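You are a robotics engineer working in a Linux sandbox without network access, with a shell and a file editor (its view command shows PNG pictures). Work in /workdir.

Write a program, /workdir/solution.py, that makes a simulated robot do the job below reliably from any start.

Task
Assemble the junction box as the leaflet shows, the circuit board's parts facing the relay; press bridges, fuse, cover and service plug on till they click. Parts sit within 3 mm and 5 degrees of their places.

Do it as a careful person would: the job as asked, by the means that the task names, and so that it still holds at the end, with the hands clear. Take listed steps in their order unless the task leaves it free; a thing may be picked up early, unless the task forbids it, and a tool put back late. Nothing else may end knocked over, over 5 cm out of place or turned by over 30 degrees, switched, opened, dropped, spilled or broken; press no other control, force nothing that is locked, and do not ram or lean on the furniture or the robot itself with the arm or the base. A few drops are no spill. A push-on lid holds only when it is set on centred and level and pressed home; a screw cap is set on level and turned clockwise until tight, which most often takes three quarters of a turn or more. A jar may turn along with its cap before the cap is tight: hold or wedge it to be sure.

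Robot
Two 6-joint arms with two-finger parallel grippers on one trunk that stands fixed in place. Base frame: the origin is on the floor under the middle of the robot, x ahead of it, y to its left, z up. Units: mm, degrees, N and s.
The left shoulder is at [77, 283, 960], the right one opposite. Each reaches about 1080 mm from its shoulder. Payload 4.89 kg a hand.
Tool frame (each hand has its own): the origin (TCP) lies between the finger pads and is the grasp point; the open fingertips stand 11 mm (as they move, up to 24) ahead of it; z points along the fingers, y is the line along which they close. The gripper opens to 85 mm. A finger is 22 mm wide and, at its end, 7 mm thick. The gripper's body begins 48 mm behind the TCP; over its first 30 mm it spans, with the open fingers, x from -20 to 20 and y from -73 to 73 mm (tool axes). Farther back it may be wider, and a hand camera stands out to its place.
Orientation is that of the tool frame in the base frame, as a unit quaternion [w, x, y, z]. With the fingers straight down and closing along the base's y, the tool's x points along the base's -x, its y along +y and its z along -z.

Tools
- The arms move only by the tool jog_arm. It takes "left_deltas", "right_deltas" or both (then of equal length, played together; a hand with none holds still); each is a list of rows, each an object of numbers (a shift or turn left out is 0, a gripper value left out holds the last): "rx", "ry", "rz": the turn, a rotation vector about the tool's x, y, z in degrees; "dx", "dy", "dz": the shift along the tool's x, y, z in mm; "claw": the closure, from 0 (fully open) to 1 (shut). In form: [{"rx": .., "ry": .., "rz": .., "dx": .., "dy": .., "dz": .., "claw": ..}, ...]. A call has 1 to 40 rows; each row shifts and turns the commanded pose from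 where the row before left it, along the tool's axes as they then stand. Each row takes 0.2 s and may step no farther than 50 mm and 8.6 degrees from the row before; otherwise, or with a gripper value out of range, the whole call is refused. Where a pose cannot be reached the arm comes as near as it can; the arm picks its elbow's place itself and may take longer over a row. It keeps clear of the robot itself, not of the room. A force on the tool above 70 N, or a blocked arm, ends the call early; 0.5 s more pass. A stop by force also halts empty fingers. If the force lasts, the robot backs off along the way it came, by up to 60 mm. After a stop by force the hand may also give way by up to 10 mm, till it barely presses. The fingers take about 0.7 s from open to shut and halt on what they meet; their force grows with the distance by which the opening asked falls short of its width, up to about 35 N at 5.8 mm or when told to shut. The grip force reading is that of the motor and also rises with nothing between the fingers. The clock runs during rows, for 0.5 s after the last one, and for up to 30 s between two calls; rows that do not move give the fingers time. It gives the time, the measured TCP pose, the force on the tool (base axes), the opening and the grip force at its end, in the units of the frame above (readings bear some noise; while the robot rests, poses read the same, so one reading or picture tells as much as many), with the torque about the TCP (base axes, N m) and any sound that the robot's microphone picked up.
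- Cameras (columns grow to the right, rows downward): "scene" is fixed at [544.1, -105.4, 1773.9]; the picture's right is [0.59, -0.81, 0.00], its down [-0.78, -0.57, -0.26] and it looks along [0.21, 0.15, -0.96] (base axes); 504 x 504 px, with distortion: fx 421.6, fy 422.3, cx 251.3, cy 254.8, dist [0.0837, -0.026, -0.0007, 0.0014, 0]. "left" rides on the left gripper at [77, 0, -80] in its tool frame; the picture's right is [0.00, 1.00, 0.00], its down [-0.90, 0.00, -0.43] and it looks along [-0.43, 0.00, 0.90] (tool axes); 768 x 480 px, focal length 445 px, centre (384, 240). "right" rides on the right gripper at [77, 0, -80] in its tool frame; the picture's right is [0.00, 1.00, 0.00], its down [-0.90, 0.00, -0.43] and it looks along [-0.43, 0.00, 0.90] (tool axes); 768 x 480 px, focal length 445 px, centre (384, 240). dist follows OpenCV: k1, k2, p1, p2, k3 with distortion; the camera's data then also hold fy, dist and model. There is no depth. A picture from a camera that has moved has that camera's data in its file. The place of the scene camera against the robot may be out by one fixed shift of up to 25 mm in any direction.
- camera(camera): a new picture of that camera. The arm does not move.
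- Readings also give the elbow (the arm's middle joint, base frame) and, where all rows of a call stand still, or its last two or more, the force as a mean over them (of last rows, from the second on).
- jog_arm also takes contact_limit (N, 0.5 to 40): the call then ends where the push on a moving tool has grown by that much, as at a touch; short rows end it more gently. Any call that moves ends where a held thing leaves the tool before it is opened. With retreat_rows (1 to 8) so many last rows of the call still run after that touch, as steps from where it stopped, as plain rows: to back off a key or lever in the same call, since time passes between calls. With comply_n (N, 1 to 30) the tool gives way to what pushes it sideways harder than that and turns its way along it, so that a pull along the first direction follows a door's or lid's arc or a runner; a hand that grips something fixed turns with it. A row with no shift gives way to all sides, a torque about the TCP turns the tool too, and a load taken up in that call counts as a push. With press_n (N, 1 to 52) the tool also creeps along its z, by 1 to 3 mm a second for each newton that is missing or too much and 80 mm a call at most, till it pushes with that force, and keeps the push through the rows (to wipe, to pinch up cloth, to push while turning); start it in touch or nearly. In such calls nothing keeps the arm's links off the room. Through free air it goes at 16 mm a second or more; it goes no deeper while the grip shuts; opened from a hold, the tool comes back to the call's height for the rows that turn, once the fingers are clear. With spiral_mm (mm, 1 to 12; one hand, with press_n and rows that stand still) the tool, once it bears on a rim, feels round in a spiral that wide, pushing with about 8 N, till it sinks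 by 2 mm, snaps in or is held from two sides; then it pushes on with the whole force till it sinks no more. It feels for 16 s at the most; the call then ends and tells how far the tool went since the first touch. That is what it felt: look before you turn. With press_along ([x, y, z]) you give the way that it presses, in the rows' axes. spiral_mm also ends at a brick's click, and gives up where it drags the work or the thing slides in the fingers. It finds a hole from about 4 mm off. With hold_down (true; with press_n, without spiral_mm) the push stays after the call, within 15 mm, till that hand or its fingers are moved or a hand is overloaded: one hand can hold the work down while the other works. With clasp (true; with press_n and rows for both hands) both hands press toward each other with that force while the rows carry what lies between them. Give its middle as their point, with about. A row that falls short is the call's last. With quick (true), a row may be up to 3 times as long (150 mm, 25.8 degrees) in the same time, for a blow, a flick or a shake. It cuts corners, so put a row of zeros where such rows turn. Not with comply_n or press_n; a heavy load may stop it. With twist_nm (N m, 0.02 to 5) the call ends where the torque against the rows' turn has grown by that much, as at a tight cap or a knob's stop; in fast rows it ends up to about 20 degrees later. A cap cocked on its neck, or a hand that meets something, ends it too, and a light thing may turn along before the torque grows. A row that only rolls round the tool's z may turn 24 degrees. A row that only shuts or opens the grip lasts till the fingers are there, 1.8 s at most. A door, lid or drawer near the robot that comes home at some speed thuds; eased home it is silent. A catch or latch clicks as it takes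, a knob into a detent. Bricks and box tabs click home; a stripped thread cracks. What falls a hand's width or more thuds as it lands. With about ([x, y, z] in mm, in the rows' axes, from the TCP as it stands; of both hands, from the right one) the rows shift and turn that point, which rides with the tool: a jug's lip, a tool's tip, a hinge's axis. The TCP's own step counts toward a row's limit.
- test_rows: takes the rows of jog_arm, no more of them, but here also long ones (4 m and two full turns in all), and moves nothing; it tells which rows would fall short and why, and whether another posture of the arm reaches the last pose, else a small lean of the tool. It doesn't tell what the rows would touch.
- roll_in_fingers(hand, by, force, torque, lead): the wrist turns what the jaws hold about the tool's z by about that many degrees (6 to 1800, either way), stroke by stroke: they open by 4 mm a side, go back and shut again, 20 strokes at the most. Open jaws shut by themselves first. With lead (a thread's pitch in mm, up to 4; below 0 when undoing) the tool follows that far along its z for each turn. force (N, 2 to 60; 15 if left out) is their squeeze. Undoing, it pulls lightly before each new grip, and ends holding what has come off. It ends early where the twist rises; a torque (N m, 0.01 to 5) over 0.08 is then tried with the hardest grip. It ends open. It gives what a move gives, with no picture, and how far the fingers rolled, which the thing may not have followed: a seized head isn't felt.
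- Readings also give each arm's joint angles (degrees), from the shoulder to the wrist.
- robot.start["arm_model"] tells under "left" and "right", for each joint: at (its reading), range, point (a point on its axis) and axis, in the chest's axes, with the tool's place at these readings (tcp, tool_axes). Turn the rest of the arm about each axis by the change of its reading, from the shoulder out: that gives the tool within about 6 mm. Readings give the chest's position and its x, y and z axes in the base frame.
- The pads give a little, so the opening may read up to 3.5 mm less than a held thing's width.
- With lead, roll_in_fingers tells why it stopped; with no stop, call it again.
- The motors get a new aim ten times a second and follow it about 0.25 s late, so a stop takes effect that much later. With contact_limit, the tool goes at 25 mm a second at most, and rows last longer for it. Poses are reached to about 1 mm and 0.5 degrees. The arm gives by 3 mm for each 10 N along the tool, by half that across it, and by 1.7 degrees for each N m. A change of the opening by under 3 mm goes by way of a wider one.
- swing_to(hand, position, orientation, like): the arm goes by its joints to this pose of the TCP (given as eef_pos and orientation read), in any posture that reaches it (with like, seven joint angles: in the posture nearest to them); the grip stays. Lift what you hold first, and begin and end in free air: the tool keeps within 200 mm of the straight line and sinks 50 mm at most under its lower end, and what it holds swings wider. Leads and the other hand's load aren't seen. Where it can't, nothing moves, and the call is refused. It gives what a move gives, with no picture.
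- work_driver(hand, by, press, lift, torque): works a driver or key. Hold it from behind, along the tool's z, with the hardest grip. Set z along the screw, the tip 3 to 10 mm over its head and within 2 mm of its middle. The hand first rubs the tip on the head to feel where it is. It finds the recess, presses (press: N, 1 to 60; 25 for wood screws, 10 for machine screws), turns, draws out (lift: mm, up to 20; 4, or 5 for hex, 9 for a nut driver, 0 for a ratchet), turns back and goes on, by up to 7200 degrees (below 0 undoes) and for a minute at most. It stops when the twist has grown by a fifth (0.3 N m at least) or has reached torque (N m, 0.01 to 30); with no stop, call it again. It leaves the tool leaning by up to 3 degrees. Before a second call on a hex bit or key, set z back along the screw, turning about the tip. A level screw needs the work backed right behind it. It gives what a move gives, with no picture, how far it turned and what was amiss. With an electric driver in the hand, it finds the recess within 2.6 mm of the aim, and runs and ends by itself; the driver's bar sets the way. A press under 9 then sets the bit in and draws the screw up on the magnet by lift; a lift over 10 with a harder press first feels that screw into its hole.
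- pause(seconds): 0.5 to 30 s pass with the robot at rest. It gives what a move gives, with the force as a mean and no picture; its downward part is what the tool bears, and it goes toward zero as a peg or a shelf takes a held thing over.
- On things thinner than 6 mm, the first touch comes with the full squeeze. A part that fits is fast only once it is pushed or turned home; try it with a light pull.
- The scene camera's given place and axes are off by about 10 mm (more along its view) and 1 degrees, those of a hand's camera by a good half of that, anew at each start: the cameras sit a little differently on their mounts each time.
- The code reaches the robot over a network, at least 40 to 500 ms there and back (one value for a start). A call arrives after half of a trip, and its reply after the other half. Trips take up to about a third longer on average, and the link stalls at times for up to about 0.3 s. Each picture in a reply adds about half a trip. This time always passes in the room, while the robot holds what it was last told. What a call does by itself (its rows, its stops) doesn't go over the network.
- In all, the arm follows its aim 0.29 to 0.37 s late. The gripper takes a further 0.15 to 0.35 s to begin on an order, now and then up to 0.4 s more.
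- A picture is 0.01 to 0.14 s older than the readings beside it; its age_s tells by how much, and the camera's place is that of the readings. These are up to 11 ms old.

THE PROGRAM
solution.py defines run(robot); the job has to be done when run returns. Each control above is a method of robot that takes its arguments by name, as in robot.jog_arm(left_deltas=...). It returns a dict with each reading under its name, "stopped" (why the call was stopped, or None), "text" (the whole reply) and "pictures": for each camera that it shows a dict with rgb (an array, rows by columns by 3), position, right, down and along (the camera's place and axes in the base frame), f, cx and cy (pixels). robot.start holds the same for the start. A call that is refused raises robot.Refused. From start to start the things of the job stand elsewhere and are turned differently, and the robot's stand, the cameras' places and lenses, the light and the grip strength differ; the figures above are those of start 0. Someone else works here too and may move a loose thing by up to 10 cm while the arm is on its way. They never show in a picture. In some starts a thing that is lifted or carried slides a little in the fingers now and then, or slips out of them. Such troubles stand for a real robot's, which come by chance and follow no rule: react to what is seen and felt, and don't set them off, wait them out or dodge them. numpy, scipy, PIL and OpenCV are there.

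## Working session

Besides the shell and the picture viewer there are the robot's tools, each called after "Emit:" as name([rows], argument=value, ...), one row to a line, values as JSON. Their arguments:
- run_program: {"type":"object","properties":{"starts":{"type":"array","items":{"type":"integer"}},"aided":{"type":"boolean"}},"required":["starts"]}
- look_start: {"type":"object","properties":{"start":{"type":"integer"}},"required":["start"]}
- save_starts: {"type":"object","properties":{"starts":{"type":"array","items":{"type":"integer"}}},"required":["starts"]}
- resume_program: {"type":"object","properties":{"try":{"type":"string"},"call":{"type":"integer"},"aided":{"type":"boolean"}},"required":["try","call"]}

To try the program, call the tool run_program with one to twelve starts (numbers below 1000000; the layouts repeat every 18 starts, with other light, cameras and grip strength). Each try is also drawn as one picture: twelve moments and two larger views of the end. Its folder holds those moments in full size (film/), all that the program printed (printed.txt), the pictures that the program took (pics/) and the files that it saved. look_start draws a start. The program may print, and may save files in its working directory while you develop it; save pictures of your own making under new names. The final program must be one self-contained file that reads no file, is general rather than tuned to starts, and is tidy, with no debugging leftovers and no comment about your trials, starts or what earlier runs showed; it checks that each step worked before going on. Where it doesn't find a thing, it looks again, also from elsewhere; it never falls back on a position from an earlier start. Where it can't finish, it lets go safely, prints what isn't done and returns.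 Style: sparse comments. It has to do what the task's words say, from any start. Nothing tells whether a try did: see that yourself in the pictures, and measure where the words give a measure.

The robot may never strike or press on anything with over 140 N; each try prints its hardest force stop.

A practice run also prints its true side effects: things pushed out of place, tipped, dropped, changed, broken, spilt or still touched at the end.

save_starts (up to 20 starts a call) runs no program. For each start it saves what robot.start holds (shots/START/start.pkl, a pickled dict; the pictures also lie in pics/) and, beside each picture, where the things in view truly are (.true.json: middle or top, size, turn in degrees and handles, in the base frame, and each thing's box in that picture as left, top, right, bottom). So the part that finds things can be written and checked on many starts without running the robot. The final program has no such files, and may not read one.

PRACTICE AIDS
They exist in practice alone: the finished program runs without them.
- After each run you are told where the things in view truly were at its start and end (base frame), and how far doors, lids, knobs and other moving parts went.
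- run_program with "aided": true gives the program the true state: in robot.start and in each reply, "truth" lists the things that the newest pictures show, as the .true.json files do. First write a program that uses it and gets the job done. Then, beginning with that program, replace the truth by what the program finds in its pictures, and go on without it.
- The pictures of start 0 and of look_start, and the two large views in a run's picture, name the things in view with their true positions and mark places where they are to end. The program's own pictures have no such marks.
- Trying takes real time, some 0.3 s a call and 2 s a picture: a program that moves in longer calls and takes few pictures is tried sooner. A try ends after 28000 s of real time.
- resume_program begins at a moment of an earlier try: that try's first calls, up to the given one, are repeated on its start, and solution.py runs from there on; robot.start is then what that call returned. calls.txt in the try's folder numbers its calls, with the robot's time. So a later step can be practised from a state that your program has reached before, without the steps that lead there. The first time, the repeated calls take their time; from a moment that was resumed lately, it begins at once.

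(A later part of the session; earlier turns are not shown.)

```bash
cd /workdir && cat src/5_job.py | tail -n +331
```

```text
        T = poses[best]
        if slides[best] > 8:
            T, _ = fit([view], load.kind, T, view.tool @ pose(z=20), [.7, 0, 1, 0, 2.5, 0], others)
        change = inv(view.tool) @ T @ inv(load.seen)
        load.T, load.seen = change @ load.T, change @ load.seen
        return slides[best]

    def hand_over(self, giver, seat):
        """Turns a board that was taken flat upright, for the other hand to take by its top."""
        bench, taker = self.bench, giver.partner
        for _ in range(2):
            self.move(giver, meeting(bench, giver, seat))
            own = giver.look()
            board = Thing(BOARD, own.tool @ giver.load.T, 0.9)
            bench.loose.append(board)
            try:
                views = [own, *self.look_round(board.middle, 230, 3, [taker])]
            finally:
                bench.loose.remove(board)
            fingers = own.blockers
            for freedom in (4, 1.5):
                board.T, share = fit(views, BARE_BOARD, board.T, board.T @ pose(*BOARD.middle), [freedom] * 6, fingers)
            log("   offered", share, brief(inv(own.tool @ giver.load.T) @ board.T), truth_of(BOARD))  #D
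            if share < 0.4 or not giver.holding:
                break
            if (turned := board_way_round(views, board.T, fingers)) is not None:
                board.T = turned
            board.views = views
            giver.load.T = giver.load.seen = inv(own.tool) @ board.T
            if plans := list(direct_plans(bench, [taker], board, board.T, seat, 45)):
                bench.loose.append(board)
                try:
                    self.pick(plan := min(plans, key=lambda plan: plan.cost))
                finally:
                    self.missing, bench.loose = [], [thing for thing in bench.loose if thing is not board]
                return plan
        raise Trouble("the circuit board was not handed over")

    # ------------------------------------------------------------ putting down

    def let_go(self, arm):
        load, arm.load = arm.load, None
        arm.open_to(load.opening)
        arm.creep(arm.aim @ pose(z=-load.depth - 15), 5)

    def lower(self, arm, goal):
        """Lowers the load till it rests, and lets go."""
        thing = Thing(arm.load.kind, goal, 0.9)
        arm.creep(shifted(goal, z=-6 - SAG * arm.load.doubtful) @ inv(arm.load.T), 2, 4)
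        log("   set down", brief(inv(goal) @ arm.T @ arm.load.T))  #D
        if arm.holding and not arm.load.doubtful and self.bench.stands(thing) and max(apart(arm.T @ arm.load.T, goal)) < 3:
            self.bench.loose.append(thing)
        else:
            self.lose(thing)
        self.let_go(arm)

    def set_down(self, arm, goal):
        self.move(arm, shifted(goal, z=20) @ inv(arm.load.T))
        self.follow_slide(arm)
        self.lower(arm, goal)

    def insert(self, plan, seat):
        arm, load, bench = plan.arm, plan.arm.load, self.bench
        hover = seat.entry + (60 if seat.kind is COVER else 20)

        def tool(height, aside=(0, 0)):
            return shifted(bench.base.T @ pose(*aside) @ plan.seated, z=height) @ inv(load.T)

        def height():
            return (inv(bench.base.T @ plan.seated) @ arm.T @ load.T)[2, 3]

        def state(name, reply):  #D
            log("  ", name, brief(inv(bench.base.T @ plan.seated) @ arm.T @ load.T), arm.force, arm.gap, (reply["stopped"] or "")[15:55], reply.get("heard"))  #D
        for aside in ((0, 0), (0, 0), (0, 1.2), (0, -1.2), (2, 0), (-2, 0)):
            self.move(arm, tool(hover))
            view = arm.look()
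            self.follow_slide(arm, view)
            others = self.hiding_base(view)
            T = base_by_letters(view, bench.base.T, others, 5, 0.5, 1)
            log("   hover base", None if T is None else brief(inv(bench.base.T) @ T), len(letters_due(view, bench.base.T, others)))  #D
            if T is not None:
                bench.move_base(T)
            elif len(letters_due(view, bench.base.T, others)):
                self.find_base()
                self.move(arm, tool(hover))
                self.follow_slide(arm)
            if load.doubtful:
                raise Trouble(f"the {seat.kind.name} has slid too far in the fingers")
            arm.settle(tool(hover if seat.kind is COVER else seat.entry + 9, aside))
            arm.clicked = False
            reply = arm.creep(tool(-3, aside), 1.5, 10)
            state("down", reply)  #D
            if not arm.holding or (height() > 2 and not arm.clicked):
                self.follow_slide(arm)
            if arm.clicked or height() < (seat.entry - 3 if seat.clicks else 2 + 7 * (seat.kind is BOARD)):
                break
            arm.creep(tool(hover, aside), 3)
            self.find_base()
        else:
            raise Trouble(f"the {seat.name} does not go in")
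        for limit in (20, 30):
            if seat.clicks and not arm.clicked:
                reply = arm.creep(tool(-16, aside), 1.5, limit)
                state(f"press {limit}", reply)  #D
        seated = bench.base.T @ plan.seated
        bench.fitted[seat] = Thing(seat.kind, self.prop_up(arm, seated) if seat.kind is BOARD else seated)
        load.opening = min(plan.grip.width + 12, plan.opening)
        self.let_go(arm)
        if seat.clicks and not arm.clicked:
            self.press(seat)

    def prop_up(self, arm, seated):
        """The board tips toward its parts as far as its wide slot lets it, so its foot is set against that wall."""
        foot = seated @ pose(z=(inv(seated) @ arm.T @ arm.load.T)[2, 3] + 1.7)
        arm.creep(foot @ pose(y=0.3, roll=-1.5) @ inv(arm.load.T), 1)
        reply = arm.creep(foot @ pose(y=-4, roll=-1.5) @ inv(arm.load.T), 0.25, 2.5)
        log("   at wall", brief(inv(seated) @ arm.T @ arm.load.T), arm.force, bool(reply["stopped"]))  #D
        return seated @ pose(y=-0.9, roll=1)

    def press(self, seat):
        """Presses a part home with the shut fingertips."""
        bench, part = self.bench, self.bench.fitted[seat]
        for grip, arm in product(grips(seat.kind), self.arms):
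            if grip.cost < 45 and takes(bench, arm, grip, part.T, part):
                _, _, y, _, top = seat.kind.grips[0]
                tool = part.T @ grip.T
                tool[:3, 3] = apply(part.T, [0, y, top]) - fingertip(0) * tool[:3, 2]
                self.move(arm, shifted(tool, z=seat.entry + 25))
                arm.open_to(0)
                arm.settle(shifted(tool, z=seat.entry + 10))
                arm.clicked = False
                reply = arm.creep(shifted(tool, z=-20), 1.5, 40)
                log("   pressed", brief(inv(tool) @ arm.T), reply["stopped"], arm.clicked)  #D
                arm.creep(shifted(tool, z=seat.entry + 25), 5)
                return

    def shows_seated(self, seat, view):
        part, top = self.bench.fitted[seat], [0, 0, seat.kind.size[2]]
        T, share = fit([view], seat.kind, part.T, part.T, [.6, .6, .6, 4 if seat.kind is BOARD else .5, .5, .7], self.bench.shapes([part]))
        log("   seated", seat.name, brief(inv(part.T) @ T), share, truth_of(seat.kind, part.middle))  #D
        if seat.kind is BOARD and connector_shown(view, T, self.bench.shapes([part])) < 0.15:
            log("   no connector")  #D
            return False
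        return share > 0.4 and norm(apply(T, top) - apply(part.T, top)) < 2.3

    def inspect(self, *seats):
        """Each part has to show in its seat, from one side or another."""
        bench, views = self.bench, []
        for seat in sorted(seats, key=lambda seat: seat.kind is not BOARD):
            own = []
            while not any(self.shows_seated(seat, view) for view in own[-1:] or views):
                if len(own) == 3:
                    self.lose(bench.fitted.pop(seat))
                    raise Trouble(f"the {seat.name} is not in its seat")
                own.append(self.find_base(bench.fitted[seat], own))
            views += own

    # ------------------------------------------------------------ the steps

    def free_hands(self):
        """After a mishap: notes what was dropped, backs the empty hands off and sets down what is still held."""
        bench = self.bench
        for arm in sorted(self.arms, key=lambda arm: arm.holding):
            if arm.holding:
                thing = Thing(arm.load.kind, arm.T @ arm.load.T)
                grip = min(grips(thing.kind), key=lambda grip: sum(apart(grip.T, inv(arm.load.T))))
                goal = next(free_places(bench, arm, grip, thing), None)
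                if goal is None:
                    self.lower(arm, shifted(thing.T, z=bench.floor - apply(thing.T, thing.kind.points)[:, 2].min()))
                else:
                    self.set_down(arm, goal)
                continue
            if arm.load:
                self.missing.append((arm.load.kind, apply(arm.T @ arm.load.T, arm.load.kind.middle)[:2]))
                arm.load = None
            if arm.T[2, 3] < bench.floor + 130:
                arm.creep(arm.aim @ pose(z=-50), 6)

    def step(self, seat):
        bench = self.bench
        checkpoint(self, seat.name)  #D
        if seat.kind is BOARD and not bench.board_is_out:
            self.find_board()
        if self.missing or not bench.all_of(seat.kind):
            kind, near = self.missing.pop() if self.missing else (seat.kind, bench.base.middle[:2])
            if not bench.has_all(kind):
                self.find_base()
                self.search(kind, near)
            return
        if seat.kind is COVER and bench.stands(bench.all_of(COVER)[0]):
            self.inspect(*bench.fitted)
        plan = self.choose(seat)
        log(seat.name, plan.arm.side, "grip", plan.grip.cost, "direct" if plan.seated is not None else "staged", brief(plan.thing.T))  #D
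        plan.arm.failures[plan.grip] += 1
        self.pick(plan)
        if plan.staged is not None:
            self.set_down(plan.arm, plan.staged)
        else:
            self.insert(self.hand_over(plan.arm, seat) if plan.seated is None else plan, seat)
            self.inspect(seat)
        plan.arm.failures.clear()

    def attempt(self, action, *arguments):
        """Whether an action went through; after a mishap the hands are freed first."""
        try:
            if self.upset:
                self.free_hands()
                self.upset = False
            action(*arguments)
        except (Trouble, self.robot.Refused) as trouble:
            print(f"Mishap: {trouble}")
            log("TROUBLE", trouble)  #D
            self.upset = True
        return not self.upset

    def open_seats(self):
        return [seat for seat in SEATS if seat not in self.bench.fitted]

    def assemble(self):
        steps = Counter()
        while (seats := self.open_seats()) and steps[seats[0]] < MOST_STEPS:
            steps[seats[0]] += 1
            self.attempt(self.step, seats[0])

    def withdraw(self):
        for arm in self.arms:
            self.move(arm, arm.rest)

    def finish(self):
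        """Leaves the hands empty and clear, and tells what is not done."""
        self.upset |= any(arm.load for arm in self.arms)
        any(self.attempt(self.withdraw) for _ in range(4))
        seats = self.open_seats()
        print("Not done: " + ", ".join(seat.name for seat in seats) if seats else "The junction box is assembled.")


def run(robot):
    job = Job(robot)
    try:
        if any(job.attempt(job.survey) for _ in range(3)):
            job.assemble()
    except (ArithmeticError, LookupError, ValueError, cv2.error) as error:
        raise  #D
        print(f"Stopped: {error!r}")
    job.finish()
```

```bash
cd /workdir && cat src/4_plan.py
```

```text
# ---------------------------------------------------------------- what stands on the bench

SMALL = (CONTACTOR, BRIDGE, FUSE, RESISTOR, RELAY, PLUG, HOLDER)
REACH = np.array([330.0, -750.0]), np.array([1200.0, 750.0])
BENCH_GUESS = 740.0


def between(balls, others):
    """The room between each of many balls and a set of others."""
    return (cdist(balls[:, :3], others[:, :3]) - others[:, 3]).min(1) - balls[:, 3]


class Bench:
    """The things seen so far, and the room that they leave."""

    def __init__(self):
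        self.floor = BENCH_GUESS
        self.outline = None     # corners of its top, anticlockwise
        self.base = None
        self.loose = []
        self.fitted = {}        # seat: the Thing in it
        self.board_is_out = False

    @property
    def things(self):
        return [thing for thing in (self.base, *self.fitted.values(), *self.loose) if thing]

    def move_base(self, T):
        for thing in self.fitted.values():
            thing.T = T @ inv(self.base.T) @ thing.T
        self.base.T = T

    def shapes(self, but=()):
        """What can hide other things; the cover is clear."""
        return [(thing.kind.boxes, thing.T) for thing in self.things if thing not in but and thing.kind is not COVER]

    def all_of(self, kind):
        return sorted((thing for thing in self.loose if thing.kind is kind), key=lambda thing: -thing.score)

    def inland(self, points):
        """How far points lie inside the bench's edge."""
        inward = unit(np.roll(self.outline, -1, 0) - self.outline)[:, ::-1] * [-1, 1]
        return ((points[..., None, :2] - self.outline) * inward).sum(-1).min(-1)

    def stands(self, thing):
        return thing.T[2, 2] > 0.9999 and abs(thing.T[2, 3] - self.floor) < 1

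    def gaps(self, balls, but=()):
        """The room between each ball and the things, as far as that is small."""
        centres, radii = balls[:, :3], balls[:, 3]
        gaps = np.full(len(balls), np.inf)
        for thing in self.things:
            if thing not in but:
                points = apply(thing.T, thing.kind.points)
                near = np.flatnonzero(centres[:, 2] - radii < points[:, 2].max() + 35)
                for k in (0, 1):
                    near = near[abs(centres[near, k] - thing.middle[k]) - radii[near] < abs(points[:, k] - thing.middle[k]).max() + 35]
                if len(near):
                    gaps[near] = np.minimum(gaps[near], distance(thing.kind.boxes, apply(inv(thing.T), centres[near])) - thing.blur)
        return gaps - radii

    def rooms(self, arm, poses, gap=None, but=()):
        """For each pose of an arm, the least room between it and anything else."""
        balls = arm.body(poses, gap).reshape(-1, 4)
        gaps = np.minimum(self.gaps(balls, but), balls[:, 2] - balls[:, 3] - self.floor)
        if arm.partner.load:
            gaps = np.minimum(gaps, between(balls, arm.partner.body([arm.partner.aim], arm.partner.gap)[0]))
        return gaps.reshape(len(poses), -1).min(1)

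    def wanted(self):
        """The kinds that still have to be somewhere on the bench, once for each part."""
        return [HOLDER if seat.kind is BOARD and not self.board_is_out else seat.kind for seat in SEATS if seat not in self.fitted]

    def has_all(self, kind):
        return sum(thing.score > 0.7 for thing in self.all_of(kind)) >= self.wanted().count(kind)

    def refresh(self, views, near, span):
        """Follows standing things that may have been nudged."""
        for thing in self.loose:
            if self.stands(thing) and thing.kind is not LEAFLET and norm(thing.middle[:2] - near) < span:
                T, share = fit(views, thing.kind, thing.T, thing.T, [4, 4, 0, 0, 0, 3], self.shapes([thing]))
                thing.T = T if share > 0.55 else thing.T

    def note(self, view, seen, kinds, low, high):
        """Takes in what a picture shows, and doubts what it should show but does not."""
        for old in [thing for thing in self.loose if thing.kind in kinds and self.stands(thing)]:
            again = [new for new in seen if new.kind is old.kind and norm(new.middle - old.middle) < min(old.kind.radius, 30)]
            if again:
                new = again[0]
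                seen.remove(new)
                if new.score > old.score - 0.15:
                    flip = new.kind.symmetric and apart(old.T, new.T)[1] > 90
                    old.T = new.T @ pose(yaw=180 * flip)
                old.score = max(old.score, new.score)
            elif ((low + 40 < old.middle[:2]) & (old.middle[:2] < high - 40)).all() \
                    and view.sees(apply(old.T, old.kind.points), 12, self.shapes([old])).all():
                old.score -= 0.25
        self.loose = [thing for thing in self.loose if thing.score > 0.3] + seen
        for kind in kinds:
            for thing in self.all_of(kind)[self.wanted().count(kind):]:
                if thing.score < 0.7:
                    self.loose.remove(thing)

    def note_large(self, view):
        """Notes the leaflet and the cover; gives what looks like the base."""
        leaflets = self.all_of(LEAFLET) + spot_leaflet(view, self.floor, *REACH)
        self.loose = [thing for thing in self.loose if thing.kind is not LEAFLET] + sorted(leaflets, key=lambda thing: -thing.score)[:1]
        hidden = [hull for thing in self.all_of(LEAFLET) for hull in hulls(thing, 10)]
        if COVER in self.wanted():
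            self.note(view, spot_cover(view, self.floor, *REACH, hidden), [COVER], *REACH)
        return spot_base(view, self.floor, *REACH, hidden)

    def note_small(self, view, low, high):
        kinds = [kind for kind in SMALL if kind in self.wanted()]
        hidden = [hull for thing in self.things if thing.kind not in SMALL or not self.stands(thing) for hull in hulls(thing, 3)]
        seen = spot_parts(view, kinds, self.floor, low, high, hidden)
        self.note(view, [thing for thing in seen if self.inland(thing.middle) > -10], kinds, low, high)

    def note_near(self, view, at):
        if COVER in self.wanted() and all(map(self.stands, self.all_of(COVER))):
            self.note(view, spot_cover(view, self.floor, at - 320, at + 320), [COVER], at - 320, at + 320)
        self.note_small(view, at - 190, at + 190)


# ---------------------------------------------------------------- ways through the room

def route(bench, arm, goal):
    """Waypoints to the goal that keep clear of things and within reach; a load is carried low and over the bench."""
    start, margin = arm.aim, 18.0 if arm.load else 30.0
    low, high = sorted((start[2, 3], goal[2, 3]))
    tightest = bench.rooms(arm, [start, goal]).min()

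    def tolls(poses):
        room = bench.rooms(arm, poses)
        toll = 1 + (np.maximum(margin - room, 0) / 2.5) ** 2
        if arm.load:
            toll += (poses[:, 2, 3] - low) / 30 + (np.maximum(arm.load.kind.radius + 60 - bench.inland(poses[:, :3, 3]), 0) / 20) ** 2
        free = arm.reaches(poses) | (norm(poses[:, :3, 3] - start[:3, 3], axis=1) < 2)
        return np.where(free & (room > min(4, tightest - 1)), toll, np.inf)

    def straight(A, B):
        steps = arm.steps(A, B, 8, 4)
        return 8 * steps * tolls(arm.line(A, B, (np.arange(int(steps) + 1) + 0.5) / int(steps + 1))).mean()

    if straight(start, goal) <= 9 * arm.steps(start, goal, 8, 4):
        return [goal]

    # A lattice of poses: along the straight line, on many levels, and drawn in toward the shoulder.
    steps = arm.steps(start, goal, 14, 7)
    line = arm.line(start, goal, np.linspace(0, 1, int(steps) + 2))
    levels = np.unique(np.r_[np.arange(low, max(high + 40, bench.floor + 250), 12), high])
    inward = unit((arm.shoulder - line[:, :3, 3]) * [1, 1, 0])
    for pulls in (np.arange(0, 50, 16), np.arange(0, 300, 16)):
        nodes = np.tile(line[:, None, None], (1, len(levels), len(pulls), 1, 1))
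        nodes[..., :3, 3] += pulls[:, None] * inward[:, None, None]
        nodes[..., 2, 3] = levels[:, None]
        toll = np.concatenate([tolls(layer.reshape(-1, 4, 4)) for layer in nodes])
        index = np.arange(len(toll)).reshape(nodes.shape[:3])
        nodes, padded = nodes.reshape(-1, 4, 4), np.pad(index, 1, "edge")
        edges = []
        for step in product((1, 2), (0, 1, 2), (0, 1, 2)):
            a, b = index.ravel(), padded[tuple(slice(k, k + n) for k, n in zip(step, index.shape))].ravel()
            edges.append(a * len(toll) + b)
        a, b = np.divmod(np.unique(edges), len(toll))
        along = (a // index[0].size != b // index[0].size) * 14 * steps / (len(line) - 1)
        weights = (np.maximum(norm(nodes[a, :3, 3] - nodes[b, :3, 3], axis=1), along) + 0.01) * (toll[a] + toll[b]) / 2
        first, last = (index[k, levels.searchsorted(T[2, 3]), 0] for k, T in ((0, start), (-1, goal)))
        spent, before = dijkstra(coo_matrix((weights, (a, b)), (len(toll),) * 2), indices=first, return_predecessors=True)
        if np.isfinite(spent[last]):
            break
    else:
        raise Trouble(f"there is no free way for the {arm.side} arm")

    path = [last]
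    while path[0] != first:
        path.insert(0, before[path[0]])
    waypoints = []
    while len(path) > 1:
        skip = next(k for k in range(len(path) - 1, 0, -1)
                    if k == 1 or straight(nodes[path[0]], nodes[path[k]]) < 1.08 * (spent[path[k]] - spent[path[0]]) + 5)
        path = path[skip:]
        waypoints.append(nodes[path[0]])
    return waypoints


# ---------------------------------------------------------------- ways to hold a part

@dataclass(eq=False)
class Grip:
    T: np.ndarray           # the tool's pose on the part
    width: float
    cost: float
    depth: float            # how far the fingertips pass the part's nearest point
    rest: np.ndarray        # how the part is set down from this grip
    hands_over: bool = False

    def balls(self, play=0.0):
        """The hand, in the part's frame."""
        balls = hand_balls(self.width + play)
        return np.c_[apply(self.T, balls[:, :3]), balls[:, 3]]


@cache
def grips(kind):
    found = []

    def add(frame, tilt, width, past, cost, lands=0):
        """The fingers close along the frame's y; the face that lies at the tilt lands is on top when the part is set down."""
        for turned in (frame, frame @ pose(yaw=180)):
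            T, rest = turned @ downward(0, tilt) @ pose(z=past - fingertip(width)), pose(pitch=lands) @ inv(turned)
            rest = np.eye(4) if rest[2, 2] > 0.9 else shifted(rest, z=-apply(rest, kind.points)[:, 2].min())
            grip = Grip(T, width, cost, fingertip(width) - apply(inv(T), kind.points)[:, 2].min(), rest)
            low = (apply(rest, grip.balls()[:, :3])[:, 2] - grip.balls()[:, 3]).min()
            grip.rest = shifted(rest, z=max(2.5 - low, 0))
            if low > (-12 if kind is BOARD else 2):
                found.append(grip)

    for (rank, (turn, width, y, foot, top)), tilt in product(enumerate(kind.grips), range(-56, 57, 8)):
        tip = foot + 11 * abs(np.sin(np.radians(tilt)))
        for x in (0, 16, -16) if kind is BOARD else (0,):
            add(pose(x, y, (tip + top) / 2, turn), tilt, width, (top - tip) / 2 / np.cos(np.radians(tilt)), abs(tilt) + 2 * (tilt < 0) + 25 * rank + abs(x))
    if kind is BOARD:
        # For a board that lies flat: by its connector, or by two edges where they are raised; or by any edge that stands up.
        (length, _, height), tops = kind.size, [grip.balls(18) for grip in found if grip.cost < 35]
        for z in (20, 25):
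            add(pose(-16, -0.8, z, roll=90) @ pose(yaw=90), 0, 22, -1.3, 80 + z)
        for side, lean, past, way in product(SIDES, (0, 20, -20), (6, 3.5), (0, 1, -1)):
            cost = 122 + abs(lean) / 2 - 2 * past
            add(pose(0, 0, height / 2 + 12 * way, 90), 90 * side + lean, length, past, cost + 8 * abs(way), 90 * side)
            add(pose(20 * way, 0, height / 2, pitch=90) @ pose(yaw=90), 90 * side + lean, height, past, cost + 10, 90 * side)
        for pitch, edge in ((90, length), (-90, length), (180, height)):
            add(pose(z=height / 2, pitch=pitch) @ pose(z=edge / 2), 0, 1.6, 15, 150)
        for grip in found:
            grip.hands_over = grip.width > 10 and sum(between(top, grip.balls()).min() > 7 for top in tops) > 3
    elif kind is not COVER:
        # For a part on its side or on its head: grips that turn it a quarter upward, and ones that only move it into the open.
        for axis, side, past in product((0, 1), SIDES, (7, 3, 0, -2.5)):
            if past > 0 or axis or kind is not FUSE:
                for tilt, lands, cost in ((45, 0, 75), (57, 0, 79), (135, 90, 105), (147, 90, 109), (90, 90, 150), (110, 90, 170), (170, 180, 160)):
                    add(pose(*kind.middle, 90 - 90 * axis), side * tilt, kind.size[axis], past, cost - 3 * past, side * lands)
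        for turn, tilt, past in product(range(0, 360, 90), (0, 20, -20), (7, 3, -2.5)):
            add(pose(*kind.middle, turn, roll=90), tilt, kind.size[2], past, 145 + abs(tilt) - 3 * past)
    return sorted(found, key=lambda grip: grip.cost)


@dataclass
class Plan:
    thing: Thing
    arm: Arm
    grip: Grip
    opening: float
    cost: float
    seated: np.ndarray = None       # the part's pose on the base, if it goes straight there
    staged: np.ndarray = None       # else its pose on the bench; with neither it goes to the other hand


def takes(bench, arm, grip, T, thing=None):
    """The opening with which the arm can take a part at T or let go of it there, if any."""
    tool = T @ grip.T
    if tool[2, 2] < -0.5 and arm.reaches(np.array([tool, shifted(tool, z=25), tool @ pose(z=-grip.depth - 22)]), 2).all():
        poses = [tool @ pose(z=-back) for back in (0, 10, 25, 45, 70)]
        if bench.rooms(arm, poses[:1], grip.width, [thing])[0] > 2:
            for play in (18, 12, 7):
                if bench.rooms(arm, poses, min(grip.width + play, WIDEST), [thing]).min() > 2:
                    return min(grip.width + play, WIDEST)
    return None


def direct_plans(bench, arms, thing, T, seat, most):
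    """Ways to take a part at T and seat it, with grips that cost at most so much."""
    for arm, grip in product(arms, grips(seat.kind)):
        if grip.cost <= most and (opening := takes(bench, arm, grip, T, thing)):
            for goal in [seat.T @ pose(yaw=turn) for turn in ((0, 180) if seat.kind.symmetric else (0,))]:
                if takes(bench, arm, grip, bench.base.T @ goal, thing):
                    stretch, roll, _ = arm.posture(np.array([T, bench.base.T @ goal]) @ grip.T)
                    strain = np.maximum(stretch - 700, 0).sum() / 15 + (abs(roll).sum() + np.ptp(roll)) / 60 + (grip.width + 18 - opening) / 2
                    yield Plan(thing, arm, grip, opening, grip.cost + strain + 5 * arm.failures[grip] ** 2, seated=goal)


def free_places(bench, arm, grip, thing):
    """Poses on the bench at which the arm can set a part down, the handiest first."""
    places = np.array([[x, y, bench.floor + 20] for x, y in product(range(480, 961, 30), range(-510, 511, 30))])
    places = places[bench.inland(places) > max(thing.kind.radius, 85)]
    places = places[bench.gaps(np.pad(places, ((0, 0), (0, 1)), constant_values=thing.kind.radius), [thing]) > 29]
    for place in sorted(places, key=lambda place: norm(place - thing.middle) + 0.7 * norm(place - bench.base.middle))[:90:2]:
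        goals = [pose(*place[:2], bench.floor, yaw_of(thing.T) + turn) @ grip.rest for turn in range(0, 360, 45)]
        yield from (goal for goal in sorted(goals, key=lambda goal: apart(goal, thing.T)[1]) if takes(bench, arm, grip, goal, thing))


def make_plan(bench, arms, thing, seat):
    """Straight to the seat if an arm can do that, else by way of the bench or of the other hand."""
    plans = list(direct_plans(bench, arms, thing, thing.T, seat, 50 if seat.kind in (BOARD, COVER) else 18))
    if plans and (seat.kind is not COVER or bench.stands(thing)):
        return min(plans, key=lambda plan: plan.cost)
    picks = [Plan(thing, arm, grip, opening, grip.cost + 50 + 5 * arm.failures[grip] ** 2) for grip, arm in product(grips(thing.kind), arms)
             if (opening := takes(bench, arm, grip, thing.T, thing))]
    if offers := [plan for plan in picks if plan.grip.hands_over]:
        return min(offers, key=lambda plan: plan.cost + norm(plan.arm.shoulder - thing.middle) / 10 + 20 * plan.grip.T[2, 0])

    def then_cost(T):
        if T[2, 2] > 0.9 and thing.kind is not BOARD:
            return min((then.cost for then in direct_plans(bench, arms, thing, T, seat, 10)), default=np.inf)
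        if thing.kind is BOARD and abs(T[2, 1]) < 0.5:
            return 0
        upward = [grip for grip in grips(thing.kind) if grip.hands_over or grip.rest[2, 2] > T[2, 2] + 0.5]
        return 0 if any(takes(bench, arm, grip, T, thing) for grip, arm in product(upward, arms)) else np.inf

    def needless_lean(plan):
        return norm(lean_and_yaw(thing.T @ plan.grip.T)[0]) * (plan.grip.rest[2, 2] < thing.T[2, 2] + 0.5)

    for plan in sorted(picks, key=lambda plan: plan.cost + needless_lean(plan))[:8]:
        least = np.inf
        for tried, place in enumerate(free_places(bench, plan.arm, plan.grip, thing)):
            if (cost := then_cost(place)) < least:
                plan.staged, least = place, cost
            if least < 12 + tried / 4:
                break
        if plan.staged is not None:
            return plan
    return None


def meeting(bench, giver, seat):
    """A pose at which a hand can offer the board to the other one, low and near and not over the base."""
    held, options = giver.load.T, []
    side = np.sign(held[2, 1])
    for x, y, lean, turn, spin in product(range(520, 901, 60), range(-350, 351, 70), (30, 15), (0, 30, 60, -30), (0, 15, -15)):
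        heading = giver.posture(pose(x, y, bench.floor) @ downward(0))[2] - turn * giver.outward
        for z in (85, 115, 150):
            T = pose(x, y, bench.floor + z, heading - 90 * side, roll=-lean * side) @ pose(pitch=spin) @ pose(*-BOARD.middle) @ inv(held)
            over_base = max(200 - norm(bench.base.middle[:2] - [x, y]), 0)
            options.append((apart(T, giver.aim)[0] + abs(y) / 2 + 3 * z + 3 * abs(spin) - lean + 2 * abs(turn - 30) + 2 * over_base, T))
    tools = np.array([T for _, T in sorted(options, key=lambda option: option[0])])
    tools = tools[giver.reaches(tools, 4) & giver.reaches(tools @ pose(z=-50)) & (bench.inland(tools[:, :3, 3]) > 110)]
    for tool in tools[np.minimum(bench.rooms(giver, tools), bench.rooms(giver, tools @ pose(z=-50))) > 16]:
        offered = giver.body([tool], giver.gap)[0]
        for plan in direct_plans(bench, [giver.partner], None, tool @ held, seat, 35):
            taking = giver.partner.body([tool @ held @ plan.grip.T @ pose(z=-back) for back in (0, 30, 60)], plan.opening)
            if between(taking.reshape(-1, 4), offered).min() > 6:
                return tool
    raise Trouble("there is no place for the hands to meet")
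```

Emit:
run_program(starts=[0,1,2,3,4,5], aided=true)

```text
start 0: the program ran to its end; ended at 877 s after 324 calls; force stops 0; side effects: none; picture: runs/025_start0/film.png
truly, at the start (base frame, mm): junction box base middle [845.0, 146.0, 775.0], turned -99.0 degrees; black contactor middle [951.0, -40.0, 766.0], turned -104.0 degrees; black contactor middle [694.0, -211.0, 766.0], turned -86.0 degrees; blue relay middle [868.0, -107.0, 757.0], turned 176.0 degrees; gold resistor middle [1015.0, -11.0, 754.0], turned 151.0 degrees; green circuit board middle [965.0, 422.0, 771.0], turned -87.0 degrees; white fuse middle [688.0, 28.0, 755.0], turned 47.0 degrees; copper bridge middle [844.0, -272.0, 749.0], turned -86.0 degrees; copper bridge middle [718.0, -90.0, 749.0], turned -149.0 degrees; clear cover middle [834.0, 461.0, 783.0], turned -81.0 degrees; orange service plug middle [693.0, 353.0, 765.0], turned -20.0 degrees
truly, at the end (base frame, mm): junction box base middle [843.0, 148.0, 775.0], turned -98.0 degrees; black contactor middle [867.0, 69.0, 774.0], turned -98.0 degrees; black contactor middle [889.0, 217.0, 774.0], turned -99.0 degrees; blue relay middle [798.0, 147.0, 765.0], turned -98.0 degrees; gold resistor middle [788.0, 80.0, 762.0], turned 82.0 degrees; green circuit board middle [834.0, 149.0, 775.0], turned -98.0 degrees; white fuse middle [810.0, 223.0, 775.0], turned 82.0 degrees; copper bridge middle [871.0, 98.0, 800.0], turned -98.0 degrees; copper bridge middle [884.0, 188.0, 800.0], turned -98.0 degrees; clear cover middle [843.0, 148.0, 792.0], turned -98.0 degrees; orange service plug middle [878.0, 143.0, 815.0], turned -98.0 degrees
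Mishap: the resistor is not where it was
The junction box is assembled.

start 1: the program ran to its end; ended at 834 s after 310 calls; force stops 0; side effects: none; picture: runs/025_start1/film.png
truly, at the start (base frame, mm): junction box base middle [786.0, 34.0, 775.0], turned 10.0 degrees; black contactor middle [725.0, -294.0, 766.0], turned 169.0 degrees; black contactor middle [726.0, -219.0, 766.0], turned 75.0 degrees; blue relay middle [592.0, -1.0, 757.0], turned 122.0 degrees; gold resistor middle [783.0, -205.0, 754.0], turned -102.0 degrees; green circuit board middle [907.0, 208.0, 771.0], turned -89.0 degrees; white fuse middle [796.0, -117.0, 755.0], turned -13.0 degrees; copper bridge middle [646.0, -271.0, 749.0], turned 67.0 degrees; copper bridge middle [921.0, -183.0, 749.0], turned -91.0 degrees; clear cover middle [746.0, 312.0, 783.0], turned -88.0 degrees; orange service plug middle [600.0, 166.0, 765.0], turned -161.0 degrees
truly, at the end (base frame, mm): junction box base middle [786.0, 34.0, 775.0], turned 10.0 degrees; black contactor middle [707.0, 56.0, 774.0], turned -170.0 degrees; black contactor middle [854.0, 80.0, 774.0], turned 10.0 degrees; blue relay middle [802.0, -9.0, 765.0], turned -170.0 degrees; gold resistor middle [868.0, 3.0, 762.0], turned -170.0 degrees; green circuit board middle [788.0, 25.0, 775.0], turned 10.0 degrees; white fuse middle [724.0, -21.0, 775.0], turned 10.0 degrees; copper bridge middle [735.0, 61.0, 800.0], turned 10.0 degrees; copper bridge middle [825.0, 76.0, 800.0], turned -170.0 degrees; clear cover middle [786.0, 34.0, 792.0], turned 10.0 degrees; orange service plug middle [780.0, 69.0, 815.0], turned -170.0 degrees
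Mishap: the contactor is not where it was
Mishap: the bridge slipped out
The junction box is assembled.

start 2: the program ran to its end; ended at 698 s after 264 calls; force stops 0; side effects: none; picture: runs/025_start2/film.png
truly, at the start (base frame, mm): junction box base middle [659.0, 78.0, 775.0], turned -92.0 degrees; black contactor middle [629.0, -270.0, 766.0], turned 111.0 degrees; black contactor middle [632.0, -152.0, 766.0], turned 87.0 degrees; blue relay middle [462.0, 64.0, 757.0], turned 46.0 degrees; gold resistor middle [541.0, -298.0, 754.0], turned 16.0 degrees; green circuit board middle [786.0, 358.0, 771.0], turned -124.0 degrees; white fuse middle [482.0, -38.0, 755.0], turned 23.0 degrees; copper bridge middle [703.0, -189.0, 749.0], turned 59.0 degrees; copper bridge middle [482.0, -170.0, 749.0], turned 28.0 degrees; clear cover middle [568.0, 375.0, 783.0], turned -177.0 degrees; orange service plug middle [482.0, 137.0, 765.0], turned -67.0 degrees; board holder middle [790.0, 355.0, 748.0], turned -124.0 degrees
truly, at the end (base frame, mm): junction box base middle [659.0, 79.0, 775.0], turned -92.0 degrees; black contactor middle [691.0, 3.0, 774.0], turned 88.0 degrees; black contactor middle [696.0, 153.0, 774.0], turned 88.0 degrees; blue relay middle [614.0, 73.0, 765.0], turned 88.0 degrees; gold resistor middle [612.0, 6.0, 762.0], turned 88.0 degrees; green circuit board middle [650.0, 79.0, 775.0], turned -92.0 degrees; white fuse middle [618.0, 150.0, 775.0], turned 88.0 degrees; copper bridge middle [692.0, 32.0, 800.0], turned 88.0 degrees; copper bridge middle [695.0, 123.0, 800.0], turned 88.0 degrees; clear cover middle [659.0, 79.0, 792.0], turned -92.0 degrees; orange service plug middle [694.0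, 77.0, 815.0], turned -92.0 degrees
The junction box is assembled.

start 3: the program ran to its end; ended at 799 s after 271 calls; force stops 0; side effects: none; picture: runs/025_start3/film.png
truly, at the start (base frame, mm): junction box base middle [635.0, 86.0, 775.0], turned 5.0 degrees; black contactor middle [668.0, -259.0, 766.0], turned 147.0 degrees; black contactor middle [705.0, -107.0, 766.0], turned -81.0 degrees; blue relay middle [830.0, -14.0, 757.0], turned 100.0 degrees; gold resistor middle [557.0, -162.0, 754.0], turned 128.0 degrees; green circuit board middle [839.0, 310.0, 771.0], turned -105.0 degrees; white fuse middle [743.0, -38.0, 755.0], turned 169.0 degrees; copper bridge middle [543.0, -235.0, 749.0], turned -33.0 degrees; copper bridge middle [604.0, -50.0, 749.0], turned 94.0 degrees; clear cover middle [685.0, 417.0, 783.0], turned -99.0 degrees; orange service plug middle [595.0, 224.0, 765.0], turned -69.0 degrees; board holder middle [843.0, 309.0, 748.0], turned -105.0 degrees
truly, at the end (base frame, mm): junction box base middle [636.0, 86.0, 775.0], turned 5.0 degrees; black contactor middle [557.0, 114.0, 774.0], turned -175.0 degrees; black contactor middle [707.0, 128.0, 774.0], turned 5.0 degrees; blue relay middle [648.0, 43.0, 765.0], turned -175.0 degrees; gold resistor middle [715.0, 50.0, 762.0], turned -175.0 degrees; green circuit board middle [637.0, 77.0, 775.0], turned 5.0 degrees; white fuse middle [570.0, 36.0, 775.0], turned -175.0 degrees; copper bridge middle [587.0, 117.0, 800.0], turned 5.0 degrees; copper bridge middle [678.0, 126.0, 800.0], turned -175.0 degrees; clear cover middle [636.0, 86.0, 792.0], turned 5.0 degrees; orange service plug middle [632.0, 121.0, 815.0], turned 5.0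 degrees
The junction box is assembled.

start 4: the program ran to its end; ended at 183 s after 77 calls; force stops 0; side effects: jb contactor1 is still touched; picture: runs/025_start4/film.png
truly, at the start (base frame, mm): junction box base middle [810.0, 118.0, 775.0], turned -93.0 degrees; black contactor middle [783.0, -278.0, 766.0], turned 145.0 degrees; black contactor middle [942.0, -30.0, 766.0], turned 93.0 degrees; blue relay middle [741.0, -177.0, 757.0], turned -89.0 degrees; gold resistor middle [801.0, -349.0, 754.0], turned -28.0 degrees; green circuit board middle [927.0, 321.0, 771.0], turned -52.0 degrees; white fuse middle [810.0, -92.0, 755.0], turned 109.0 degrees; copper bridge middle [910.0, -188.0, 749.0], turned 108.0 degrees; copper bridge middle [706.0, -108.0, 749.0], turned -145.0 degrees; clear cover middle [721.0, 425.0, 783.0], turned -98.0 degrees; orange service plug middle [626.0, 184.0, 765.0], turned 91.0 degrees; board holder middle [931.0, 324.0, 748.0], turned -52.0 degrees
truly, at the end (base frame, mm): junction box base middle [810.0, 118.0, 775.0], turned -93.0 degrees; black contactor middle [763.0, -277.0, 766.0], turned 145.0 degrees; black contactor middle [942.0, -30.0, 766.0], turned 93.0 degrees; blue relay middle [741.0, -177.0, 757.0], turned -89.0 degrees; gold resistor middle [801.0, -349.0, 754.0], turned -28.0 degrees; green circuit board middle [927.0, 321.0, 771.0], turned -52.0 degrees; white fuse middle [810.0, -92.0, 755.0], turned 109.0 degrees; copper bridge middle [910.0, -188.0, 749.0], turned 108.0 degrees; copper bridge middle [706.0, -108.0, 749.0], turned -145.0 degrees; clear cover middle [721.0, 425.0, 783.0], turned -98.0 degrees; orange service plug middle [626.0, 184.0, 765.0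], turned 91.0 degrees
he tool got
Mishap: the right arm was stopped: stopped in row 2 (right hand): the force on the tool changed by as much as was asked; the commanded pose now lies on the row's line, as far along as the tool got
Mishap: the right arm was stopped: stopped in row 2 (right hand): the force on the tool changed by as much as was asked; the commanded pose now lies on the row's line, as far along as the tool got
Mishap: the right arm was stopped: stopped in row 2 (right hand): the force on the tool changed by as much as was asked; the commanded pose now lies on the row's line, as far along as the tool got
Mishap: the right arm was stopped: stopped in row 2 (right hand): the force on the tool changed by as much as was asked; the commanded pose now lies on the row's line, as far along as the tool got
Mishap: the right arm was stopped: stopped in row 2 (right hand): the force on the tool changed by as much as was asked; the commanded pose now lies on the row's line, as far along as the tool got
Mishap: the right arm was stopped: stopped in row 2 (right hand): the force on the tool changed by as much as was asked; the commanded pose now lies on the row's line, as far along as the tool got
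Mishap: the right arm was stopped: stopped in row 2 (right hand): the force on the tool changed by as much as was asked; the commanded pose now lies on the row's line, as far along as the tool got
Mishap: the right arm was stopped: stopped in row 2 (right hand): the force on the tool changed by as much as was asked; the commanded pose now lies on the row's line, as far along as the tool got
Mishap: the right arm was stopped: stopped in row 2 (right hand): the force on the tool changed by as much as was asked; the commanded pose now lies on the row's line, as far along as the tool got
Mishap: the right arm was stopped: stopped in row 2 (right hand): the force on the tool changed by as much as was asked; the commanded pose now lies on the row's line, as far along as the tool got
Mishap: the right arm was stopped: stopped in row 2 (right hand): the force on the tool changed by as much as was asked; the commanded pose now lies on the row's line, as far along as the tool got
Mishap: the right arm was stopped: stopped in row 2 (right hand): the force on the tool changed by as much as was asked; the commanded pose now lies on the row's line, as far along as the tool got
Not done: contactor K1, contactor K2, bridge at K1, bridge at K2, fuse, resistor, relay, circuit board, cover, service plug

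start 5: the program ran to its end; ended at 748 s after 287 calls; force stops 0; side effects: none; picture: runs/025_start5/film.png
truly, at the start (base frame, mm): junction box base middle [710.0, 45.0, 775.0], turned -93.0 degrees; black contactor middle [562.0, 51.0, 766.0], turned 73.0 degrees; black contactor middle [843.0, 178.0, 766.0], turned -17.0 degrees; blue relay middle [644.0, -225.0, 757.0], turned 124.0 degrees; gold resistor middle [669.0, -304.0, 754.0], turned 176.0 degrees; green circuit board middle [873.0, 302.0, 771.0], turned -103.0 degrees; white fuse middle [563.0, 144.0, 755.0], turned -88.0 degrees; copper bridge middle [560.0, -180.0, 749.0], turned 149.0 degrees; copper bridge middle [564.0, -90.0, 749.0], turned 97.0 degrees; clear cover middle [751.0, 378.0, 783.0], turned -90.0 degrees; orange service plug middle [581.0, 394.0, 765.0], turned -179.0 degrees
truly, at the end (base frame, mm): junction box base middle [709.0, 46.0, 775.0], turned -94.0 degrees; black contactor middle [748.0, 118.0, 774.0], turned 86.0 degrees; black contactor middle [739.0, -32.0, 774.0], turned -93.0 degrees; blue relay middle [664.0, 41.0, 765.0], turned 86.0 degrees; gold resistor middle [661.0, -26.0, 762.0], turned -94.0 degrees; green circuit board middle [701.0, 46.0, 775.0], turned -94.0 degrees; white fuse middle [670.0, 118.0, 775.0], turned -94.0 degrees; copper bridge middle [742.0, -2.0, 800.0], turned 87.0 degrees; copper bridge middle [747.0, 89.0, 800.0], turned 87.0 degrees; clear cover middle [709.0, 46.0, 792.0], turned -93.0 degrees; orange service plug middle [744.0, 43.0, 815.0], turned 87.0 degrees
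Mishap: the fuse is not where it was
The junction box is assembled.
```

```bash
cd /workdir && cat dev/lg.sh; cut -c1-220 runs/025_start4/log.txt | head -60; sed -n 55,80p runs/025_start4/calls.txt | cut -c1-260
```

```text
#!/bin/bash
# lg.sh RUN.start [from-regex] [lines]
r=${1%%.*}; s=${1##*.}
sed -n "/${2:-calibration}/,\$p" /workdir/runs/$(printf %03d $r)_start$s/log.txt | cut -c1-190 | awk '/maybe/{n++; if(n>'${M:-0}') next} !/maybe/{n=0} {print}' | grep -v "${X:-measured}" | tr -s ' ' | sed -E 's/ \[look ([0-9]+) at ([0-9.]+)\]/#\1/' | sed ':a;N;$!ba;s/\(#[0-9]*\)\n/\1 /g' | head -${3:-60}
      [look 0 at 10.5]
      [look 1 at 13.5]
      [look 2 at 16.7]
      [look 3 at 19.5]
      [look 4 at 25.9]
      [look 5 at 28.7]
      [look 6 at 31.9]
      [look 7 at 34.7]
      [look 8 at 52.2]
      [look 9 at 58.1]
      [look 10 at 68.8]
      [look 11 at 79.5]
      [look 12 at 83.5]
      [look 13 at 87.2]
      [look 14 at 95.2]
      [look 15 at 99.0]
calibration 8 39 [-2.4  -3.56  1.22 -0.1  -0.34 -0.29  3.94  1.33  2.58  0.23 -0.52  0.11  5.58 -2.16 -0.08  0.6 ] rms 0.29
   thing base [810.5 117.6 739.9 -93.4   0.    0. ] 0.94
   thing cover [719.5 425.3 739.9 -97.5   0.    0. ] 0.66
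   thing leaflet [1023.   114.   739.9  -98.     0.     0. ] 0.77
   thing service plug [625.2 183.3 739.9  91.1   0.    0. ] 0.97
   thing board holder [930.6 323.5 739.9 128.1   0.    0. ] 0.9
   thing contactor [942.2 -32.1 739.9  93.7   0.    0. ] 0.93
   thing bridge [ 909.9 -189.5  739.9  108.4    0.     0. ] 0.9
   thing fuse [810.1 -92.8 739.9 108.8   0.    0. ] 0.88
   thing relay [ 740.9 -178.3  739.9   90.4    0.     0. ] 0.97
   thing contactor [ 782.2 -279.8  739.9  145.     0.     0. ] 0.92
   thing bridge [ 705.7 -109.8  739.9   34.9    0.     0. ] 0.88
   thing resistor [ 800.3 -350.2  739.9  151.5    0.     0. ] 0.86
contactor K1 right grip 0 staged [ 782.2 -279.8  739.9  145.     0.     0. ]
      [look 16 at 138.1]
   measured [ 782.6 -278.5  739.9  145.3    0.     0. ] share 1.0 moved [ 0. -0.  0. -0.  0.  0.]
   measured [ 782.6 -278.5  739.9  145.3    0.     0. ] share 1.0 moved [ 0. -0.  0. -0.  0.  0.]
      [look 17 at 144.2]
   measured [ 782.1 -278.5  739.9  145.3    0.     0. ] share 0.77 moved [0.4 0.3 0.  0.  0.  0. ]
   measured [ 782.3 -278.6  739.9  145.1    0.     0. ] share 0.82 moved [ 0.2  0.2  0.  -0.1  0.   0. ]
   gap 35.8 force [-0.9  0.6  0.4] off [ 0.3 -0.4  0.1 -0.2 -0.  -0.3]
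      [look 18 at 149.2]
   lifted None 35.8 [-0.4  0.2 -1.8]
      [look 19 at 151.5]
   hold 0.0 0.99 [0.99] TRUE [0.4 1.3 0.6] tilt 0
TROUBLE the right arm was stopped: stopped in row 3 (right hand): the force on the tool changed by as much as was asked; the commanded pose now lies on the row's line, as far along as the tool got
TROUBLE the right arm was stopped: stopped in row 1 (right hand): the force on the tool changed by as much as was asked; the commanded pose now lies on the row's line, as far along as the tool got
TROUBLE the right arm was stopped: stopped in row 2 (right hand): the force on the tool changed by as much as was asked; the commanded pose now lies on the row's line, as far along as the tool got
TROUBLE the right arm was stopped: stopped in row 2 (right hand): the force on the tool changed by as much as was asked; the commanded pose now lies on the row's line, as far along as the tool got
TROUBLE the right arm was stopped: stopped in row 2 (right hand): the force on the tool changed by as much as was asked; the commanded pose now lies on the row's line, as far along as the tool got
TROUBLE the right arm was stopped: stopped in row 2 (right hand): the force on the tool changed by as much as was asked; the commanded pose now lies on the row's line, as far along as the tool got
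TROUBLE the right arm was stopped: stopped in row 2 (right hand): the force on the tool changed by as much as was asked; the commanded pose now lies on the row's line, as far along as the tool got
TROUBLE the right arm was stopped: stopped in row 2 (right hand): the force on the tool changed by as much as was asked; the commanded pose now lies on the row's line, as far along as the tool got
TROUBLE the right arm was stopped: stopped in row 2 (right hand): the force on the tool changed by as much as was asked; the commanded pose now lies on the row's line, as far along as the tool got
TROUBLE the right arm was stopped: stopped in row 2 (right hand): the force on the tool changed by as much as was asked; the commanded pose now lies on the row's line, as far along as the tool got
TROUBLE the right arm was stopped: stopped in row 2 (right hand): the force on the tool changed by as much as was asked; the commanded pose now lies on the row's line, as far along as the tool got
TROUBLE the right arm was stopped: stopped in row 2 (right hand): the force on the tool changed by as much as was asked; the commanded pose now lies on the row's line, as far along as the tool got
TROUBLE the right arm was stopped: stopped in row 2 (right hand): the force on the tool changed by as much as was asked; the commanded pose now lies on the row's line, as far along as the tool got
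TROUBLE the right arm was stopped: stopped in row 2 (right hand): the force on the tool changed by as much as was asked; the commanded pose now lies on the row's line, as far along as the tool got
TROUBLE the right arm was stopped: stopped in row 2 (right hand): the force on the tool changed by as much as was asked; the commanded pose now lies on the row's line, as far along as the tool got
TROUBLE the right arm was stopped: stopped in row 2 (right hand): the force on the tool changed by as much as was asked; the commanded pose now lies on the row's line, as far along as the tool got
TROUBLE the right arm was stopped: stopped in row 2 (right hand): the force on the tool changed by as much as was asked; the commanded pose now lies on the row's line, as far along as the tool got
TROUBLE the right arm was stopped: stopped in row 2 (right hand): the force on the tool changed by as much as was asked; the commanded pose now lies on the row's line, as far along as the tool got
TROUBLE the right arm was stopped: stopped in row 2 (right hand): the force on the tool changed by as much as was asked; the commanded pose now lies on the row's line, as far along as the tool got
55 158.9 s jog_arm
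56 160.0 s jog_arm
57 161.1 s jog_arm
58 162.2 s jog_arm
59 163.2 s jog_arm
60 164.2 s jog_arm
61 165.4 s jog_arm
62 166.4 s jog_arm
63 167.5 s jog_arm
64 168.4 s jog_arm
65 169.6 s jog_arm
66 170.6 s jog_arm
67 171.7 s jog_arm
68 172.8 s jog_arm
69 173.9 s jog_arm
70 175.1 s jog_arm
71 176.2 s jog_arm
72 177.2 s jog_arm
73 178.2 s jog_arm
74 179.3 s jog_arm
75 180.4 s jog_arm
76 181.4 s jog_arm
77 182.5 s jog_arm
```

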